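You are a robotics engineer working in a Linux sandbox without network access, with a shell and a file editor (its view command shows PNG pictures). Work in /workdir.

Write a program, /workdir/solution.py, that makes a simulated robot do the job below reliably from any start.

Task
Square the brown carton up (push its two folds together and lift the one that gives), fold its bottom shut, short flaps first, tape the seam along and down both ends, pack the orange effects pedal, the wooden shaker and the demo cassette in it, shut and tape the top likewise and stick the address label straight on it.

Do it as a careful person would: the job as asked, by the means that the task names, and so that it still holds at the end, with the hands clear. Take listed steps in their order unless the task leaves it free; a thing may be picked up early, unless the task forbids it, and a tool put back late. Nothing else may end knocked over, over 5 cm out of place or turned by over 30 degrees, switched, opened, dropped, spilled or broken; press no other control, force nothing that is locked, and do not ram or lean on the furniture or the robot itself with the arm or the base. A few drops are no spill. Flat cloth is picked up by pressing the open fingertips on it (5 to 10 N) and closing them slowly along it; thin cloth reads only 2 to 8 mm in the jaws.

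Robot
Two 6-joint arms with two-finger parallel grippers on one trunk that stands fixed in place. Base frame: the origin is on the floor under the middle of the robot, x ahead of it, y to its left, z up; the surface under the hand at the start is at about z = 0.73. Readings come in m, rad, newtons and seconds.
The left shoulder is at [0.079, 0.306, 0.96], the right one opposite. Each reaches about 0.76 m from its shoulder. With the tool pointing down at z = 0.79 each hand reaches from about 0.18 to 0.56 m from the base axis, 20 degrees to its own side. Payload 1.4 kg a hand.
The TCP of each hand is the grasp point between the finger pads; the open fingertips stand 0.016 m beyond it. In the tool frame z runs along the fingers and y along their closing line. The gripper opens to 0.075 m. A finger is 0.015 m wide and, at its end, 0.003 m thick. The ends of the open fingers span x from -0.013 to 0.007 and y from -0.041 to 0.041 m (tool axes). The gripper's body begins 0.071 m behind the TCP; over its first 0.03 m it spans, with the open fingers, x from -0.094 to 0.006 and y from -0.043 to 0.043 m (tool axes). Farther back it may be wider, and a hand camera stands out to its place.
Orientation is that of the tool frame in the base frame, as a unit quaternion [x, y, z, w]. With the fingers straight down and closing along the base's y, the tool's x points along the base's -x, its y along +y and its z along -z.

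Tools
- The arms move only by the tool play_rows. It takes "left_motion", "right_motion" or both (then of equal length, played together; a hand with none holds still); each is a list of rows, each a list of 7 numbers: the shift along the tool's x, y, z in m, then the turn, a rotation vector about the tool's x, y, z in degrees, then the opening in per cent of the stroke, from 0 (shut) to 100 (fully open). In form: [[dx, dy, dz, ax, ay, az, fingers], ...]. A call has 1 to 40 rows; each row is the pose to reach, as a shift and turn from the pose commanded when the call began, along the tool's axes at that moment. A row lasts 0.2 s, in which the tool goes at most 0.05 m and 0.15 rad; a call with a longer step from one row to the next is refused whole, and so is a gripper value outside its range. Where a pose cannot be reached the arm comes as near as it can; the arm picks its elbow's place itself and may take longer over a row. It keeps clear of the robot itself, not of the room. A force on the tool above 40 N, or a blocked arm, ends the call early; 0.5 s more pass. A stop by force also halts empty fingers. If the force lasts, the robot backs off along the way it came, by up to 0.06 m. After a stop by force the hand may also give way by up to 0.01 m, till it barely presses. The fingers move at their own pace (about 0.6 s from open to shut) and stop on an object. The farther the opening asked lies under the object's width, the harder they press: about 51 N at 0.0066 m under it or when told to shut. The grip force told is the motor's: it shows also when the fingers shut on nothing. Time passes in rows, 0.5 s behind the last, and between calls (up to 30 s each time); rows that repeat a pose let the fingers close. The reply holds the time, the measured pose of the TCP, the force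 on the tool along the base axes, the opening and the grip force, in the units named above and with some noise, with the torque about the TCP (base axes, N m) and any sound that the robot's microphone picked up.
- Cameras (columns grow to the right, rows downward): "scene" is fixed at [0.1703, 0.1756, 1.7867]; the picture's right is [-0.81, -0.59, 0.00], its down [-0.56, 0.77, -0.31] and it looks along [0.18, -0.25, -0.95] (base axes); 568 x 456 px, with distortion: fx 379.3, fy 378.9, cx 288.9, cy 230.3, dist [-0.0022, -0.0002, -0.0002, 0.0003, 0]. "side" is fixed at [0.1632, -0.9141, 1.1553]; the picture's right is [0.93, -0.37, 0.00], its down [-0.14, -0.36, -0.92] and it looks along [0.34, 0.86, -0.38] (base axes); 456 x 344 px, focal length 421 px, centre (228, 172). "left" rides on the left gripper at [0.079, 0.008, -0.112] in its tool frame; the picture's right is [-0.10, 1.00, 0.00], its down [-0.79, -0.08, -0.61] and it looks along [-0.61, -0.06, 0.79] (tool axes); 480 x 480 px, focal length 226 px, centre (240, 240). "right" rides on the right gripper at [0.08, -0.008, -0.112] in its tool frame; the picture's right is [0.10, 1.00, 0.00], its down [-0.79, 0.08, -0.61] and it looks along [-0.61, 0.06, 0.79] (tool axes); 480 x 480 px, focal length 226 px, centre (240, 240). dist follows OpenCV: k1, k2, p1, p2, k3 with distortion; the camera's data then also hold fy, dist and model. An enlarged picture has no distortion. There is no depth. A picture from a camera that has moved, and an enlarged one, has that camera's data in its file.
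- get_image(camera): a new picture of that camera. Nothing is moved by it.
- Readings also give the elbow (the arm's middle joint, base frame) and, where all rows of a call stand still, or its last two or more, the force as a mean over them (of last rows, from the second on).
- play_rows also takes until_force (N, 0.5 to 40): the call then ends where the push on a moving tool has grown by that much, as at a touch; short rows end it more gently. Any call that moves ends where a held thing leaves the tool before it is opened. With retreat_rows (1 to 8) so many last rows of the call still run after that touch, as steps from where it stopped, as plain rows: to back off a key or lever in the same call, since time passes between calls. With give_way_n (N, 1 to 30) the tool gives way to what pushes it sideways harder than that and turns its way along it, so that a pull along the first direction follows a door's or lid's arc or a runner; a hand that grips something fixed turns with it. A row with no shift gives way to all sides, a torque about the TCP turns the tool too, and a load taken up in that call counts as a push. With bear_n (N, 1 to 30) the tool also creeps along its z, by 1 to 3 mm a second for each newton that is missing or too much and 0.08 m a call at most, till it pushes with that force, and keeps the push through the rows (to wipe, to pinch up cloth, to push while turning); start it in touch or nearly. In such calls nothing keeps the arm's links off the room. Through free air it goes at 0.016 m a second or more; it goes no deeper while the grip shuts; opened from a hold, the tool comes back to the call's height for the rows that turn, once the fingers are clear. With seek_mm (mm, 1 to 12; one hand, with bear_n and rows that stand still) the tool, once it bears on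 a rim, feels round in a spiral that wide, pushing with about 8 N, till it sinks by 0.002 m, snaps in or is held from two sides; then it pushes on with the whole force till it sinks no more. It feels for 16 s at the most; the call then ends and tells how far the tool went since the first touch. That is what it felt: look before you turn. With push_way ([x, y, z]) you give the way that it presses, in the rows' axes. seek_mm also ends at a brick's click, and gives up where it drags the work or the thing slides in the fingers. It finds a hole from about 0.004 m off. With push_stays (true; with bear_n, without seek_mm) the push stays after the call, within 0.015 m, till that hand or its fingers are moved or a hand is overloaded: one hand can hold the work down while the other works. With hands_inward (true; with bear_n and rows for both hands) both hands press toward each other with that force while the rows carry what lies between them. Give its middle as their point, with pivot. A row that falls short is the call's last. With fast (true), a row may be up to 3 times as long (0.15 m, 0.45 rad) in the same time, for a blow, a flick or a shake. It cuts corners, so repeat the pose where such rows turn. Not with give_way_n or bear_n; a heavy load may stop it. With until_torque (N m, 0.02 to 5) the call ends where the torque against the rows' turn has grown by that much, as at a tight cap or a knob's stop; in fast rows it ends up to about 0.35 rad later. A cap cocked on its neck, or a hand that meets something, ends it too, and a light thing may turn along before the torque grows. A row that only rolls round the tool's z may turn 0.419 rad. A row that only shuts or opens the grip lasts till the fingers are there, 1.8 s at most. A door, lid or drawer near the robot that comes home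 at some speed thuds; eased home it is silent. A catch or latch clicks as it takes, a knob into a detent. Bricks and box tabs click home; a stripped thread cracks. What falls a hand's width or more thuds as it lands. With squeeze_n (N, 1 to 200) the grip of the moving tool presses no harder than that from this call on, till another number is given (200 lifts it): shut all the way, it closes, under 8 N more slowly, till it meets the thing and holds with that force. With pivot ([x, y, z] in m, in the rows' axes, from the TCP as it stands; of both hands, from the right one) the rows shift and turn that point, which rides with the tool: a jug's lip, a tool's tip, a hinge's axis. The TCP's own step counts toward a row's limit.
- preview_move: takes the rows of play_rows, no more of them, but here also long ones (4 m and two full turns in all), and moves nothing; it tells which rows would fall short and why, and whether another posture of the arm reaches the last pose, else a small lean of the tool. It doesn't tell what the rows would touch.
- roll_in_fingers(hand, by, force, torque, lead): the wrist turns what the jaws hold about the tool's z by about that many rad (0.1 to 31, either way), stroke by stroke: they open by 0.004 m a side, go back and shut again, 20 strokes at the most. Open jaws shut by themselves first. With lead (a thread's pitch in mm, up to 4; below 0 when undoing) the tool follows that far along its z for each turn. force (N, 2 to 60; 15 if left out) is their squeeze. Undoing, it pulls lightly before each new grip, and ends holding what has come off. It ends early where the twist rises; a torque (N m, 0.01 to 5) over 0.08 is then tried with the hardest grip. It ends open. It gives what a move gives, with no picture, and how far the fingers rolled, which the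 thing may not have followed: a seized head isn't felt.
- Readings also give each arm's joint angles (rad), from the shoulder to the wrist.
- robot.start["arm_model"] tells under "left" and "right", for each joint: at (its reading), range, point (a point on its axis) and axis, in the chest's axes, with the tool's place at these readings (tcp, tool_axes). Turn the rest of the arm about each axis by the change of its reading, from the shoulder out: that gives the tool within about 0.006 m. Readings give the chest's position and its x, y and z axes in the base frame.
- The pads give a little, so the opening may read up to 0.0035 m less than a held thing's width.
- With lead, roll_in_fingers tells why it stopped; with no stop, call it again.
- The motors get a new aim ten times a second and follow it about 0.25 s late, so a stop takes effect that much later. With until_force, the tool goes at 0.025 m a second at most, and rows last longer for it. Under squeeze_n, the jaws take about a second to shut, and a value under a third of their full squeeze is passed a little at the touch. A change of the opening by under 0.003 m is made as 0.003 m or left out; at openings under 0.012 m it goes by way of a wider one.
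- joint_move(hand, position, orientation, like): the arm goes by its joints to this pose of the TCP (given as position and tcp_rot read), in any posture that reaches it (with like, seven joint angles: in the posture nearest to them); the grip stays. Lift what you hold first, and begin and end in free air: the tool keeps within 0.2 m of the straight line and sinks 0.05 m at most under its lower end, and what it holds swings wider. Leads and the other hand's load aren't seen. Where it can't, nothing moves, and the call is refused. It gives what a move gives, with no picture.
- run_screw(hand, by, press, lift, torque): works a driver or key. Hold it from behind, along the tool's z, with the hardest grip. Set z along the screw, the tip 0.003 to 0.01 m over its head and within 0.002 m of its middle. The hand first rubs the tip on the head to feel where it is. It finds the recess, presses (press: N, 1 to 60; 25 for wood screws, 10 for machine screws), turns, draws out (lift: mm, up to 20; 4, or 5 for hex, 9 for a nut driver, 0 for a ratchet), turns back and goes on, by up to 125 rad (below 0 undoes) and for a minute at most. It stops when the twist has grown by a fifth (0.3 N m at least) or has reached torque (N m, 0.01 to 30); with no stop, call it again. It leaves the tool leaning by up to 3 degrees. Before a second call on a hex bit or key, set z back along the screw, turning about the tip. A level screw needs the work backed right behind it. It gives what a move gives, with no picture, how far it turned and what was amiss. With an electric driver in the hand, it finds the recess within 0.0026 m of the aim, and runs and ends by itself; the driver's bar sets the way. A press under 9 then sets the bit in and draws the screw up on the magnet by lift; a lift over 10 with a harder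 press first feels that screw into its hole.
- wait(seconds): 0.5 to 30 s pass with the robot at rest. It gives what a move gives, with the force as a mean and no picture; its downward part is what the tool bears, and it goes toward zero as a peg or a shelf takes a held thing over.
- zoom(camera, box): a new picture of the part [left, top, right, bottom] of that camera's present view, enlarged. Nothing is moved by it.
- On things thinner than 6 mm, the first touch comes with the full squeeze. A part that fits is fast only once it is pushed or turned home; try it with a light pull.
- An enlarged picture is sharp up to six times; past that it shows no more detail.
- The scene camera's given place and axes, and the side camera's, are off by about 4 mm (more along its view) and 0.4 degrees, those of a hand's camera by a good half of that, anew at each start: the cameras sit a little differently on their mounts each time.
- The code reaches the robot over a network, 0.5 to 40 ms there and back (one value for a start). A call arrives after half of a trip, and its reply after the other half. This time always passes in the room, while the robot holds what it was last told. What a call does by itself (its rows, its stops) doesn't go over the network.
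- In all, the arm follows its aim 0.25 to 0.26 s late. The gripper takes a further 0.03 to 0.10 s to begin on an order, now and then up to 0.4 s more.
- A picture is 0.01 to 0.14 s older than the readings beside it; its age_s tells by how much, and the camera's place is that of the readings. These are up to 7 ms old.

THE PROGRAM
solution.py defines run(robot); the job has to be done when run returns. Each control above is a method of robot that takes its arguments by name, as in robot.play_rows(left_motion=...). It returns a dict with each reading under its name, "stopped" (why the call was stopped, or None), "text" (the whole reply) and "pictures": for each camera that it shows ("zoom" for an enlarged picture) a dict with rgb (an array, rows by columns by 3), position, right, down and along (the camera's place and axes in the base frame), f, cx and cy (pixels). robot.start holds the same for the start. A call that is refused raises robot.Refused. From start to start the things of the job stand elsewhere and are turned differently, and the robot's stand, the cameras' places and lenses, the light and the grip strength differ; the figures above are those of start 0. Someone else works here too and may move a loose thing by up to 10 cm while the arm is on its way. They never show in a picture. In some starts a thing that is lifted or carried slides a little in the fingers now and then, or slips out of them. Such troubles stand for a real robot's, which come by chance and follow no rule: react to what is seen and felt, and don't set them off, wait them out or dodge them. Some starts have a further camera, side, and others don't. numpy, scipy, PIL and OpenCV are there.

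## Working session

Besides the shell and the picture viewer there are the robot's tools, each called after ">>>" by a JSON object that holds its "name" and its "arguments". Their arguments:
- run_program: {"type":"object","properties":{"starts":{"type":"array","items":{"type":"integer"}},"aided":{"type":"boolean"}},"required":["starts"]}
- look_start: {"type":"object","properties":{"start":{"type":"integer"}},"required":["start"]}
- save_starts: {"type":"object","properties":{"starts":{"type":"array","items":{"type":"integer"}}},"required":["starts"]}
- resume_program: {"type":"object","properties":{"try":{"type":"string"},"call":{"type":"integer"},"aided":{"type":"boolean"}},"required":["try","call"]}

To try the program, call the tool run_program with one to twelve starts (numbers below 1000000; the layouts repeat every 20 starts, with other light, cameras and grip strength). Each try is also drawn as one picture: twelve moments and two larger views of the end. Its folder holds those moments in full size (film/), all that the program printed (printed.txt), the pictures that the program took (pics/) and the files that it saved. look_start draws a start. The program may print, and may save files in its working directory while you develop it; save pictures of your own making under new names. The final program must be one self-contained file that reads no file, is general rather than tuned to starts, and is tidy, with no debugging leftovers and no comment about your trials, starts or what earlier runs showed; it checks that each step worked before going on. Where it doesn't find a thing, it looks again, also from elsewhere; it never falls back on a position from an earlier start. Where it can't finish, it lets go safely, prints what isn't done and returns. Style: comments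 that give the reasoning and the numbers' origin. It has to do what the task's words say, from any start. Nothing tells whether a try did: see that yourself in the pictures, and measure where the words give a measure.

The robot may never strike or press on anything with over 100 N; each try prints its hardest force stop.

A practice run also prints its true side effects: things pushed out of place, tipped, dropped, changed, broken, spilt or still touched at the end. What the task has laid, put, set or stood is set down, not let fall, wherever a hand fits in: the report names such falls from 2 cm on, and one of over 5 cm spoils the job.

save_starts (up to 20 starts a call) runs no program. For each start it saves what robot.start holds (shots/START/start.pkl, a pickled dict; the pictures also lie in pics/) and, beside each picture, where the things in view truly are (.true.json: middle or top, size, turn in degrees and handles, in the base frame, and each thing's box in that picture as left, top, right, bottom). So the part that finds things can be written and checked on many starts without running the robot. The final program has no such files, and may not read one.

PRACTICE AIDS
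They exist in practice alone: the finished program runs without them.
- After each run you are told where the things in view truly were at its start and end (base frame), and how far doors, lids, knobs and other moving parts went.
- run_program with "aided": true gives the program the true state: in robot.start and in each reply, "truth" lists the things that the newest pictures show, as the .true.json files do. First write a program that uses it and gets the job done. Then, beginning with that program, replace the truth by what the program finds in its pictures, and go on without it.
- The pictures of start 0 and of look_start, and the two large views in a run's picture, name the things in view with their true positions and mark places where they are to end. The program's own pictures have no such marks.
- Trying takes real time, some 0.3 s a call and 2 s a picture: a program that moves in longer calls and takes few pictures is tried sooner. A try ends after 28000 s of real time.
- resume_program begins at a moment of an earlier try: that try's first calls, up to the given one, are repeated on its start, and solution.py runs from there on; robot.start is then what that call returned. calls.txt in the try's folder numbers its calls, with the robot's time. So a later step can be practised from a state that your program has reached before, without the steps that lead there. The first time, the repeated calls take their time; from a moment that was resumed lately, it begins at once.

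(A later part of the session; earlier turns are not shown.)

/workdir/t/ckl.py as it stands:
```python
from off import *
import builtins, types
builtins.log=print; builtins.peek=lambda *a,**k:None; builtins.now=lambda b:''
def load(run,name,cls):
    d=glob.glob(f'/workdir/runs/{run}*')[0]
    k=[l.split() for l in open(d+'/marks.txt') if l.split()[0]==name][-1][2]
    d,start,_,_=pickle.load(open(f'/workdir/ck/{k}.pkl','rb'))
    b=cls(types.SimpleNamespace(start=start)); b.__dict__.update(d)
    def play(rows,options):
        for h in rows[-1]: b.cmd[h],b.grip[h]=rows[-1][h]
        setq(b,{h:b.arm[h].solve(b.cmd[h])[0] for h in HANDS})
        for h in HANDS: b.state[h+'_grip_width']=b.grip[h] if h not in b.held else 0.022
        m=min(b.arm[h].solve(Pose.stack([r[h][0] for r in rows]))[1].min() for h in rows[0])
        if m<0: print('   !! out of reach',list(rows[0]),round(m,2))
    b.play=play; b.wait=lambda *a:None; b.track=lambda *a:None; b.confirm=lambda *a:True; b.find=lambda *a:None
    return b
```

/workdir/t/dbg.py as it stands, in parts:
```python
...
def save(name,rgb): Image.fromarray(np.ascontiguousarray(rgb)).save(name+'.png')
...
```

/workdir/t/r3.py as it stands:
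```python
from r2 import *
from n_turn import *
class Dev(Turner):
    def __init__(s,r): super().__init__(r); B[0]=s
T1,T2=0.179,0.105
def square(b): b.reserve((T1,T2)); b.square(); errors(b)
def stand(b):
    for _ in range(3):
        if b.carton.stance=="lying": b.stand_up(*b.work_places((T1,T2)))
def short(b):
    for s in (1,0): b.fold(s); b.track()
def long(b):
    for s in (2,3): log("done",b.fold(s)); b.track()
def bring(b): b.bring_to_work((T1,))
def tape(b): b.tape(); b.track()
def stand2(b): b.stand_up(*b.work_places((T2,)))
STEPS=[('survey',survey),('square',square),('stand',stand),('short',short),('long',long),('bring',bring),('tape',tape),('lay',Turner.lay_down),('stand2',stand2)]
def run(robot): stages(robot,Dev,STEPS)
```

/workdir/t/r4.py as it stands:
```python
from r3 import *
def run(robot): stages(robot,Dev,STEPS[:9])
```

```bash
cd /workdir; ls; wc -c src/*.py t/r3.py t/r4.py t/dbg.py t/ckl.py; cat go.sh lg.sh pk.sh
```

```text
ck
dev
go.sh
last.sh
lg.sh
mont.py
old
pics
pk.sh
runs
shots
solution.py
src
start0
t
v
  8545 src/a_base.py
  6816 src/b_body.py
 12336 src/c_space.py
  5695 src/d_sight.py
   945 src/e_sizes.py
  9300 src/f_look.py
 13386 src/g_things.py
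  7137 src/h_survey.py
 12425 src/j_handle.py
 10772 src/k_open.py
  8534 src/l_fold.py
 11110 src/m_tape.py
  5185 src/n_turn.py
   735 t/r3.py
    61 t/r4.py
  4907 t/dbg.py
   921 t/ckl.py
118810 total
#!/bin/bash
# go.sh module [seconds] : make solution.py a stub that runs t/<module>.run, with a watchdog
cat > /workdir/solution.py <<EOT
import sys, os, threading
sys.path[:0]=['/workdir/t','/workdir/src']
sys.dont_write_bytecode=True
_t=threading.Timer(${2:-1500},lambda: os._exit(3)); _t.daemon=True; _t.start()
from $1 import run
EOT
#!/bin/bash
# lg.sh [pattern to drop]: logs of the newest run (all its starts)
n=$(ls -d /workdir/runs/*/ | sort | tail -1 | xargs basename | cut -c1-3)
for d in /workdir/runs/${n}_*; do echo "== $d"; grep -v "${1:- push \| roll \|^places\|^resume}" $d/log.txt | cut -c1-${2:-170}; done
#!/bin/bash
# pk.sh run cols width tag... : montage of the peek pictures whose log line matches
d=/workdir/runs/$1; cols=$2; w=$3; shift 3
python3 - "$d" "$cols" "$w" "$@" <<'P'
import sys,re,os,glob,subprocess
d,cols,w=sys.argv[1:4]; out=[]
for l in open(d+'/peeks.txt'):
    n,tag=l.strip().split(' ',1)
    if any(re.search(t,tag) for t in sys.argv[4:]): out.append(f'{d}/pk{n}.png')
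subprocess.run(['python3','/workdir/mont.py','/workdir/v/a.png',cols,w]+out)
P
```

View /workdir/v/a.png

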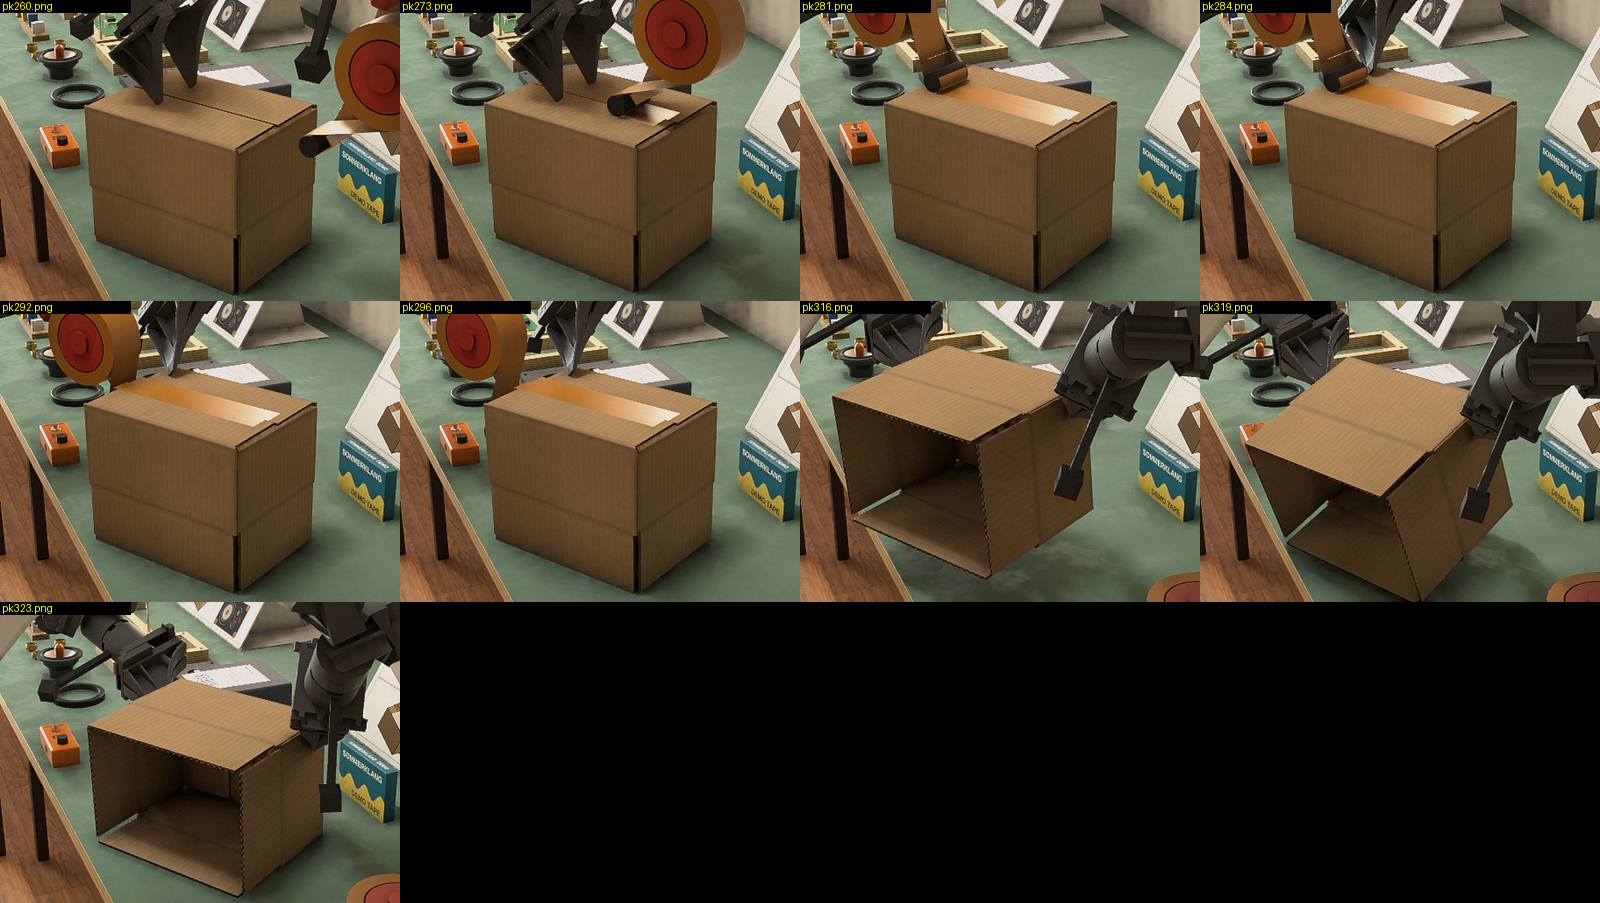

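```bash
cd /workdir; ls runs/078_start5 | head -50; cat runs/078_start5/peeks.txt; cat src/m_tape.py; cat t/dbg.py; cat t/r3.py
```

```text
calls.txt
film
film.png
log.txt
marks.txt
peeks.txt
pics
pk260.png
pk273.png
pk281.png
pk284.png
pk292.png
pk296.png
pk316.png
pk319.png
pk323.png
printed.txt
solution.py
trk228.pkl
trk228.png
trk308.pkl
trk308.png
trk327.pkl
trk327.png
trk339.pkl
trk339.png
260 held [-0.0369 -0.0015  0.1756] [-0.7  1.3 15.7]
273 first end
281 top
284 anchor [-0.0759  0.0413  0.1795] [ 1.3 -0.5 12.9]
292 second end
296 cut
316 lay 3
319 lay 5
323 lay 8
from l_fold import *

ROLLER, ROLLER_RADIUS = vec(0.1415, -0.05, 0.029), 0.012  # the roller's middle, in the gun's frame
END = LONG + CARD / 2 + ROLLER_RADIUS  # from the carton's middle to that of a roller on an end wall
LEG = 0.062  # how far down the ends the roller goes; the tape stops about 15 mm short of that
ANCHOR = 11.0  # N on the carton's top keep it from sliding, at a friction of 0.3, while the roller presses on its end


def strip(top):
    """The roller's place along the seam and over the top, and the gun's pitch, at the turning points of a strip.

    The tape wraps the roller on one side only, so the gun has to pitch forward as it goes round the carton. On a high
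    carton it pitches further, which keeps its handle under the left arm. At 39 degrees its blade meets the last wall.
    """
    return ((-END - 0.02, -0.055, -10), (-END, 0.012, -10), (0.04, 0.012, 25),
            (END, 0.012, np.interp(top, (0.105, 0.179), (62, 78))), (END, -LEG, 50), (END, -LEG, 33), (END + 0.03, -LEG, 45))


def gun_at(frame, top, along, up, pitch):
    """The gun's frame with its roller over the seam, which it follows from right to left."""
    return frame * Pose((-along, 0, top + up), aim(vec(0, -1, 0), vec(sin(pitch), 0, -cos(pitch)))) * Pose(-ROLLER)


def leaning(azimuth, lean, roll):
    """Tool axes that lean from straight down toward an azimuth; at roll 0 the camera is underneath."""
    return aim(heading(azimuth) * sin(lean)[..., None] - UP * cos(lean)[..., None], -UP) @ turn(UP, roll)


def holding(frame, top, lean, yaw=0.0):
    """The open left hand with one fingertip on each long flap."""
    return frame * tipped(xyz(-0.03, 0, top), leaning(yaw + 0 * lean, lean, 0))


def least_gap(some, others):
    """The gap between two sets of balls, for each of a stack of them."""
    a, b = some[..., :3], others[..., :3]
    square = dot(a, a)[..., None] + dot(b, b)[..., None, :] - 2 * a @ b.swapaxes(-1, -2)
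    return (np.sqrt(np.abs(square)) - some[..., 3, None] - others[..., None, :, 3]).min((-1, -2))


class Taper(Folder):
    """Tapes the seam with the tape gun."""

    def strip_room(self, frames, top):
        """The right hand's stations for a strip, and the balls that the gun goes through."""
        guns = [gun_at(frames, top, *point) for point in strip(top)]
        balls = np.vstack([block.balls(0.025) for block in self.things["tape gun"].blocks])
        return ([("right", gun * gun_grasp(True), 0.024, []) for gun in guns], np.concatenate([placed(balls, gun) for gun in guns], -2))

    def anchors(self, frames, top, styles):
        """For each frame: the left hand pressing on the far flap, past the gun at the left end; and its ease."""
        left, right = self.arm["left"], self.arm["right"]
        guns = [gun_at(frames, top, *point) for point in strip(top)[3:6]]
        balls = np.vstack([block.balls(0.02) for block in self.things["tape gun"].blocks])
        swept = np.concatenate([placed(balls, gun) for gun in guns], -2)
        passing = np.concatenate([guard_balls(right, right.pushing(gun * gun_grasp(True), (GUN_WEIGHT * UP, gun(GUN_MIDDLE)), (force, gun(ROLLER))))
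                                  for gun, force in zip(guns, (-4 * UP, 3 * frames.R[..., 0], 3 * frames.R[..., 0]))], -2)
        lid = span((-LONG, LONG), (-SHORT, SHORT), (0, top))
        poses, eases = [], []
        for along, *angles in zip(*styles):
            tool = tipped(vec(-along, 0.04, top), leaning(*angles))
            pose = frames * tool
            room = np.minimum(least_gap(arm_balls(left, left.solve(pose)[0], hand_balls(0.0))[:, 16:], swept),
                              least_gap(guard_balls(left, self.pressing("left", pose, -ANCHOR * UP)), passing))
            poses.append(pose)
            # Pressed down near its corner, the carton would swing round that.
            eases.append(np.minimum(self.ease("left", pose, self.fixed(), (), 0.0), room / 0.03) - 10 * max(along - 0.06, 0)
                         - (clearance(placed(hand_balls(0.0)[8:], tool), [lid]) < 0.001))
        best = np.argmax(eases, 0), np.arange(len(frames.p))
        return Pose.stack(poses)[best], np.array(eases)[best]

    def take_gun(self):
        """Take the gun with the camera toward its roller: only so can the wrist follow it round the carton."""
        gun = self.things["tape gun"]
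        choices = (Pose.stack([gun_grasp(True)]), vec(0), vec(0))
        for _ in range(5):
            ways = self.ways_to_take("right", gun, choices)
            if not ways:
                frames = self.free_places(gun, self.zone)
                frames = frames[self.arm["right"].solve(frames * gun_grasp(True))[1] > 0.1]
                frames = frames[self.can_take("right", gun, frames * gun_grasp(True)) > 0.3]
                self.shift(gun, frames, self.liking_for(gun, frames))
                continue
            try:
                if self.take("right", gun, *ways[0][1:]):
                    return
            except Slipped:
                self.lost("right")
        raise Failed("the tape gun could not be taken")

    def tape(self):
        carton = self.carton
        top = 2 * carton.body().half[2]
        stations, swept = self.strip_room(Pose.stack([carton.frame]), top)
        self.arrange(stations, 0.0, swept)
        self.park("left", self.obstacles())
        self.take_gun()
        rest, tool = self.last_seen, self.held["right"][1]
        self.travel("right", self.bearing_load("right", gun_at(carton.frame, top, -END - 0.04, 0, -10) * tool), self.obstacles(), 0.15)
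        self.check_hold("right")
        self.hold_shut(top)
        self.first_end(top)
        # The tape keeps the flaps shut from here on, and the roller's own pressure keeps the carton in its place.
        self.lift_off("left", -0.5 * carton.frame.R[:, 0])
        self.move({"left": [0.0]})
        self.park("left", self.obstacles() + [Cloud("gun", swept[0])])
        self.second_end(top)
        self.lift_off("left")
        self.park("left", self.obstacles(), np.vstack(carton.shape()))
        self.put("right", rest)

    def lift_off(self, hand, aside=0.0):
        now = self.pose(hand)
        self.move({hand: [now, now.moved(0.04 * (UP + aside))]}, speed=0.07)

    def hold_shut(self, top):
        """Press both long flaps down with the left hand; its 16 N also keep the carton from sliding."""
        carton = self.carton
        lean, yaw = grid(np.arange(20, 66, 5), np.arange(-30, 31, 10))
        poses = holding(carton.frame, top, lean, yaw)
        ease = self.rate([("left", poses.moved(rise * UP), 0.06, [carton.body()]) for rise in (0, 0.06)], self.obstacles(carton)[1:])
        pose = poses[int((ease - np.abs(yaw) / 100 - np.abs(lean - 40) / 200).argmax())]
        log("holder", round(ease.max(), 2))  #D
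        self.move({"left": [0.06]})
        self.travel("left", pose.moved(0.08 * UP), self.obstacles())
        self.move({"left": [pose.moved(0.045 * UP), self.pressing("left", pose.moved(0.02 * UP), -9 * UP),
                            self.pressing("left", pose, -16 * UP)]}, speed=0.06, hold=2)
        peek(self, f"held {carton.frame.inv()(self.tip('left'))} {self.force('left')}")  #D
        carton.flaps[2:] = 90
        carton.reshape()

    def roller(self, top):
        """Where the roller is: along the seam, and over the top."""
        x, _, z = self.carton.frame.inv()((self.pose("right") * self.held["right"][1].inv())(ROLLER))
        return -x, z - top

    def roll(self, top, along, up, pitch, forward=0.0, down=0.0, hold=1):
        """Bring the roller to a place and have it push there with these forces; returns where it has got to."""
        frame, tool = self.carton.frame, self.held["right"][1]
        gun = gun_at(frame, top, along, up, pitch)
        command = self.bearing_load("right", gun * tool, (-forward * frame.R[:, 0] - down * UP, gun(ROLLER)))
        self.move({"right": command}, speed=0.04, spin=15, hold=hold)
        self.check_hold("right")
        log(now(self), "roll", np.round([along * 1000, up * 1000, pitch, forward, down]), np.round(1000 * frame.inv()((self.pose("right") * tool.inv())(ROLLER)) * (-1, 1, 1) - (0, 0, 1000 * top)), np.round((self.force("right") + 4.3 * UP) @ frame.R))  #D
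        return self.roller(top)

    def first_end(self, top):
        """Roll the tape up the right end and onto the top. It sticks where the roller presses with 2 N or more."""
        self.roll(top, *strip(top)[0])
        self.roll(top, -END, -0.055, -10, 2, hold=2)
        wall = self.roll(top, -END + 0.003, -0.055, -10, 3.5, hold=2)[0]
        self.roll(top, wall, -0.003, -10, 3.5)
        # Pushed at the wall, the roller is raised until it snaps over the edge. It then runs on without pressure,
        # by 13 mm for each newton, so the push is kept low.
        for up in np.arange(0, 0.031, 0.0025):
            along, level = self.roll(top, wall + up / 2, up, -10, 2.2)
            if along > wall + 0.014:
                break
        else:
            raise Failed("the roller does not get over the carton's edge")
        along = max(along, wall + 0.022)
        for along, down in ((along, 3), (along, 5), (-0.04, 5)):
            self.roll(top, along, level, -8, 0.6, down, hold=2)
        peek(self, "first end")  #D

    def second_end(self, top):
        """Roll on along the seam and down the left end, and cut the tape."""
        level, steep, u = self.roller(top)[1], strip(top)[3][2], self.carton.frame.R[:, 0]
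        for along, pitch in ((0.02, 15), (0.05, 35), (0.07, 55), (0.085, steep)):
            along = self.roll(top, along, level, pitch, 0.6, 6, hold=2)[0]
        peek(self, "top")  #D
        # A push on the wall would shove the carton away, so the left hand pins it down and pulls against that.
        styles = grid((0.03, 0.045, 0.06, 0.075, 0.09), np.arange(-60, -14, 15), (55, 65), np.arange(-90, 1, 30))
        poses, ease = self.anchors(Pose.stack([self.carton.frame]), top, styles)
        log("anchor", np.round(ease, 2), self.carton.frame.inv()(poses[0](0, 0, TIP)))  #D
        self.travel("left", poses[0].moved(0.025 * UP), self.obstacles())
        self.move({"left": [poses[0], self.pressing("left", poses[0], -ANCHOR * UP - 1.5 * u)]}, speed=0.08, hold=1)
        peek(self, f"anchor {self.carton.frame.inv()(self.tip('left'))} {self.force('left')}")  #D
        level = self.roller(top)[1]
        for along in along + np.arange(0.006, 0.08, 0.006):
            wall, up = self.roll(top, along, level, steep, 1, 4)
            if up < level - 0.008:
                break
        else:
            raise Failed("the roller does not find the carton's far edge")
        wall = self.roll(top, wall, level - 0.024, steep, -2)[0]
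        for up, pitch in ((0.03, (steep + 50) / 2), (LEG, 50)):
            self.roll(top, wall, level - ROLLER_RADIUS - up, pitch, -3.2, 0.6)
        peek(self, "second end")  #D
        wall, up = self.roller(top)
        for pitch in (42, 33):
            self.roll(top, wall, up, pitch, -3, hold=2)
        self.roll(top, wall + 0.035, up, 45)
        peek(self, "cut")  #D
import pickle, os, json, glob, types, traceback, time
from h_survey import *
from PIL import Image
np.set_printoptions(precision=4,suppress=True,linewidth=200)
_log=None
def log(*a):
    global _log
    if _log is None: _log=open('log.txt','a')
    print(*a,file=_log); _log.flush()
import builtins; builtins.log=log
OFF=[0]; TRUTH={}; SHOTS=[]
def now(b): return f"[{OFF[0]+b.robot._n-1} t={b.state['t']:.0f}]"
def st(b,h,tag=''):
    P=b.pose(h); e=P.p-b.cmd[h].p
    log(now(b),f"{tag} {h}: tip",np.round(P(0,0,TIP)*1000).astype(int),'lag',np.round(e*1000).astype(int),'F',b.force(h),'w',b.width(h))
def carton_truth(b):
    T=b.state.get('truth') or []
    c=[t for t in T if t['name']=='brown carton']
    sh=lambda n:''.join(w[0] for w in n.split()[2:])
    A={sh(t['name']):t['now'] for t in T if 'now' in t and 'carton' in t['name']}
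    th=A.get('lw',A.get('rw',180-A.get('bw',999)))
    return f'th={th:.0f} '+' '.join(f"{k}={A[k]:.0f}" for k in sorted(A,key=lambda k:k[::-1]) if k[-1]=='f' and abs(A[k])>1.5)+' '+' '.join(f"{t['centre']} {t['yaw']:.0f} {t['tilt']}" for t in c)
builtins.st=st; builtins.now=now; builtins.carton_truth=carton_truth
def peek(b,tag='',X=None,r=0.22,cam='side'):
    """a picture for my own eyes, and the carton's true state"""
    P=b.robot.start.get('pictures',{}) if not hasattr(b,'allcams') else b.allcams
    if cam not in P: cam='scene'
    X=b.things['carton'].middle() if X is None else X
    v=View(P[cam]); u=v.pixel(X); k=r*v.f[0]/v.pose.inv()(X)[2]
    try:
        r=b.call('zoom',camera=cam,box=np.clip([u[0]-k,u[1]-k*.8,u[0]+k,u[1]+k*.8],0,np.r_[v.size,v.size]).tolist())
        n=OFF[0]+b.robot._n-1; save(f'pk{n:03d}',r['pictures']['zoom']['rgb']); open('peeks.txt','a').write(f'{n:03d} {tag}\n')
    except b.robot.Refused as e: log('zoom refused')
    log(now(b),'peek',tag,carton_truth(b))
builtins.peek=peek
_call=Body.call
def _spy(self,name,**a):
    r=_call(self,name,**a)
    for t in r.get('truth') or []: TRUTH[t['name']]=t
    if r.get('stopped'): log(now(self),"  !!",r['stopped'][:110])
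    if name=='play_rows' and not r.get('stopped') and re.search('short|near as|clear of',r['text']): log(now(self),'  !!',[l[:200] for l in r['text'].split('\n') if re.search('short|near as|clear of',l)])
    H=[l for l in r.get('text','').split('\n') if 'sound' in l or 'microphone' in l]
    if H: log(now(self),'  !! heard:',H)
    return r
Body.call=_spy
_dev=Looker.develop
def _develop(self,camera,data):
    p=_dev(self,camera,data); self.last=p; return p
Looker.develop=_develop
def keep(name,obj): pickle.dump(obj,open(name+'.pkl','wb'))
def drawn(view,hulls,im=None,col=(255,0,255)):
    im=view.rgb.copy() if im is None else im
    for h in hulls: cv2.polylines(im,[cv2.convexHull((view.pixel(h).clip(-5e3,5e3)*16).round().astype(np.int32))],True,col,1,cv2.LINE_AA,4)
    return im
def save(name,rgb): Image.fromarray(np.ascontiguousarray(rgb)).save(name+'.png')
NAMES={'effects pedal':('orange effects pedal',90),'shaker':('wooden shaker',90),'cassette':('demo cassette',0),'label':('address label',90),'tape gun':('tape gun',0)}
def errors(b):
    out=[]
    for k,(v,o) in NAMES.items():
        t=b.things[k]; x=[t for n,t in TRUTH.items() if v in n and 'centre' in t]
        if x and t.frame is not None: out.append(f"{k[:3]} {np.round((t.frame.p[:2]-x[0]['centre'][:2])*1000)} {wrap(bearing(t.frame.R[:,0])-x[0]['yaw']-o,180):.1f}")
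    log('errors',*out)
def key(state): return '%.2f_%.4f_%.4f'%(state['t'],sum(state['left_position']),sum(state['right_position']))
def stages(robot,cls,steps):
    """steps: list of (name, function(b))"""
    done=None
    if robot.start['t']>0:
        num=lambda k: np.array([float(x) for x in k.split('_')])
        far=lambda f: np.abs((num(os.path.basename(f)[:-4])-num(key(robot.start)))*(1,300,300)).sum()
        f=min(glob.glob('/workdir/ck/*.pkl'),key=far); log('resume',f,key(robot.start))
        d,start,done,OFF[0]=pickle.load(open(f,'rb'))
        b=cls(types.SimpleNamespace(start=start)); b.__dict__.update(d); b.robot=robot
        b.state.update({k:v for k,v in robot.start.items() if k!='pictures'})
    else:
        start=dict(robot.start); b=cls(robot); b.allcams=start['pictures']
    names=[n for n,_ in steps]
    for name,s in steps[names.index(done)+1 if done else 0:]:
        t0=time.time()
        try: s(b)
        except Exception:
            log(traceback.format_exc()[-600:]); peek(b,'failed') if b.things['carton'].frame is not None else 0; return
        b.wait(0.5); n=OFF[0]+robot._n-1
        pickle.dump(({k:v for k,v in b.__dict__.items() if k not in('robot','last')},start,name,n),open(f'/workdir/ck/{key(b.state)}.pkl','wb'))
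        os.symlink(f'/workdir/ck/{key(b.state)}.pkl',f'ck_{name}.pkl') if 0 else open('marks.txt','a').write(f'{name} {n} {key(b.state)}\n')
        log(f'MARK {name} call {n} t={b.state["t"]:.0f} real {time.time()-t0:.0f}')
from r2 import *
from n_turn import *
class Dev(Turner):
    def __init__(s,r): super().__init__(r); B[0]=s
T1,T2=0.179,0.105
def square(b): b.reserve((T1,T2)); b.square(); errors(b)
def stand(b):
    for _ in range(3):
        if b.carton.stance=="lying": b.stand_up(*b.work_places((T1,T2)))
def short(b):
    for s in (1,0): b.fold(s); b.track()
def long(b):
    for s in (2,3): log("done",b.fold(s)); b.track()
def bring(b): b.bring_to_work((T1,))
def tape(b): b.tape(); b.track()
def stand2(b): b.stand_up(*b.work_places((T2,)))
STEPS=[('survey',survey),('square',square),('stand',stand),('short',short),('long',long),('bring',bring),('tape',tape),('lay',Turner.lay_down),('stand2',stand2)]
def run(robot): stages(robot,Dev,STEPS)
```

View /workdir/runs/078_start5/pk296.png

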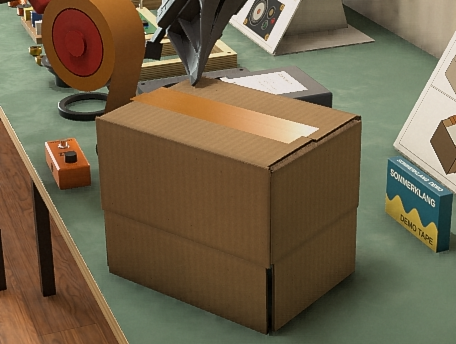

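```bash
cd /workdir; python3 -c "
from PIL import Image
import numpy as np
ims=[]
for n in (260,273,296):
    im=np.array(Image.open(f'runs/078_start5/pk{n}.png').convert('RGB')).astype(float)
    c=im[90:260,250:390]
    c=np.clip((c-30)*2.2,0,255).astype('uint8')
    ims.append(np.array(Image.fromarray(c).resize((520,640),Image.BICUBIC)))
Image.fromarray(np.hstack(ims)).save('v/a.png')
"; grep -n "roll\|peek\|!!" runs/078_start5/log.txt | cut -c1-150 | head -60; grep -i "tape" runs/078_start5/printed.txt | head
```

```text
15:[260 t=387] peek held [-0.0369 -0.0015  0.1756] [-0.7  1.3 15.7] th=88 bbf=90 fbf=90 lbf=90 rbf=90 [0.371, -0.201, 0.856] -58 90
16:[261 t=389] roll [-140.  -55.  -10.    0.    0.] [-142.   -2.  -57.] [ 1. -0. -1.]
17:[262 t=391] roll [-120.  -55.  -10.    2.    0.] [-120.   -2.  -56.] [3. 0. 1.]
18:[263 t=393] roll [-117.  -55.  -10.    4.    0.] [-118.   -1.  -56.] [ 4. -1.  1.]
19:[264 t=395] roll [-118.   -3.  -10.    4.    0.] [-118.   -3.  -10.] [ 4.  0. -0.]
20:[265 t=396] roll [-118.    0.  -10.    2.    0.] [-120.   -2.   -5.] [3. 0. 1.]
21:[266 t=397] roll [-117.    2.  -10.    2.    0.] [-119.   -2.   -3.] [ 3. -0. -1.]
22:[267 t=398] roll [-116.    5.  -10.    2.    0.] [-117.   -0.    2.] [2. 1. 0.]
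23:[268 t=399] roll [-114.    8.  -10.    2.    0.] [-113.    0.    7.] [ 1. -0.  0.]
24:[269 t=400] roll [-113.   10.  -10.    2.    0.] [-92.  -3.  13.] [1. 2. 1.]
25:[270 t=401] roll [-92.  13.  -8.   1.   3.] [-85.  -4.  11.] [-1. -2.  4.]
26:[271 t=402] roll [-92.  13.  -8.   1.   5.] [-84.  -4.  11.] [-1. -1.  4.]
27:[272 t=405] roll [-40.  13.  -8.   1.   5.] [-41.  -1.  11.] [ 1. -0.  4.]
28:[273 t=405] peek first end th=88 bbf=90 fbf=90 lbf=90 rbf=90 ftf=2 [0.371, -0.201, 0.856] -58 90
29:[277 t=418] roll [20. 11. 15.  1.  6.] [21.  1. 10.] [ 1. -1.  6.]
30:[278 t=422] roll [50. 11. 35.  1.  6.] [53.  0. 10.] [ 1. -0.  6.]
31:[279 t=425] roll [70. 11. 55.  1.  6.] [71. -1.  7.] [1. 0. 5.]
32:[280 t=428] roll [85. 11. 78.  1.  6.] [83. -1.  6.] [ 1. -0.  6.]
33:[281 t=428] peek top th=88 bbf=90 fbf=90 lbf=90 rbf=90 [0.371, -0.201, 0.856] -58 90
35:[284 t=434] peek anchor [-0.0759  0.0413  0.1795] [ 1.3 -0.5 12.9] th=88 bbf=90 fbf=90 lbf=90 rbf=90 [0.371, -0.201, 0.856] -58 90
36:[285 t=435] roll [89.  6. 78.  1.  4.] [88. -0.  6.] [1. 0. 5.]
37:[286 t=436] roll [95.  6. 78.  1.  4.] [95.  1.  7.] [ 2. -0.  4.]
38:[287 t=437] roll [101.   6.  78.   1.   4.] [102.   2.   7.] [ 2. -1.  4.]
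39:[288 t=438] roll [107.   6.  78.   1.   4.] [119.   8.  -5.] [-1. -0.  1.]
40:[289 t=439] roll [119. -18.  78.  -2.   0.] [119.   3. -19.] [-2. -0.  1.]
41:[290 t=441] roll [119. -36.  64.  -3.   1.] [119.  -0. -38.] [-4.  1.  0.]
42:[291 t=442] roll [119. -68.  50.  -3.   1.] [119.  -1. -69.] [-4.  0.  0.]
43:[292 t=442] peek second end th=88 bbf=90 fbf=90 lbf=90 rbf=90 [0.371, -0.201, 0.856] -58 90
44:[293 t=444] roll [119. -69.  42.  -3.   0.] [119.   2. -68.] [-3.  1.  1.]
45:[294 t=446] roll [119. -69.  33.  -3.   0.] [123.  10. -58.] [-4.  0.  3.]
46:[295 t=449] roll [154. -69.  45.   0.   0.] [153.  -2. -71.] [-0. -0.  0.]
47:[296 t=449] peek cut th=88 bbf=90 fbf=90 lbf=90 rbf=90 [0.371, -0.201, 0.856] -58 90
53:[316 t=496] peek lay 3 th=88 bbf=90 fbf=90 lbf=90 rbf=90 [0.409, -0.178, 0.948] -63 177
54:[319 t=498] peek lay 5 th=88 bbf=90 fbf=90 lbf=90 rbf=90 [0.412, -0.179, 0.92] -63 160
55:[323 t=502] peek lay 8 th=88 bbf=90 fbf=90 lbf=90 rbf=90 [0.478, -0.139, 0.885] -58 180
61:[334 t=528]   !! stopped in row 8 (right hand): the held thing left the tool; the commanded pose is now the measured one
```

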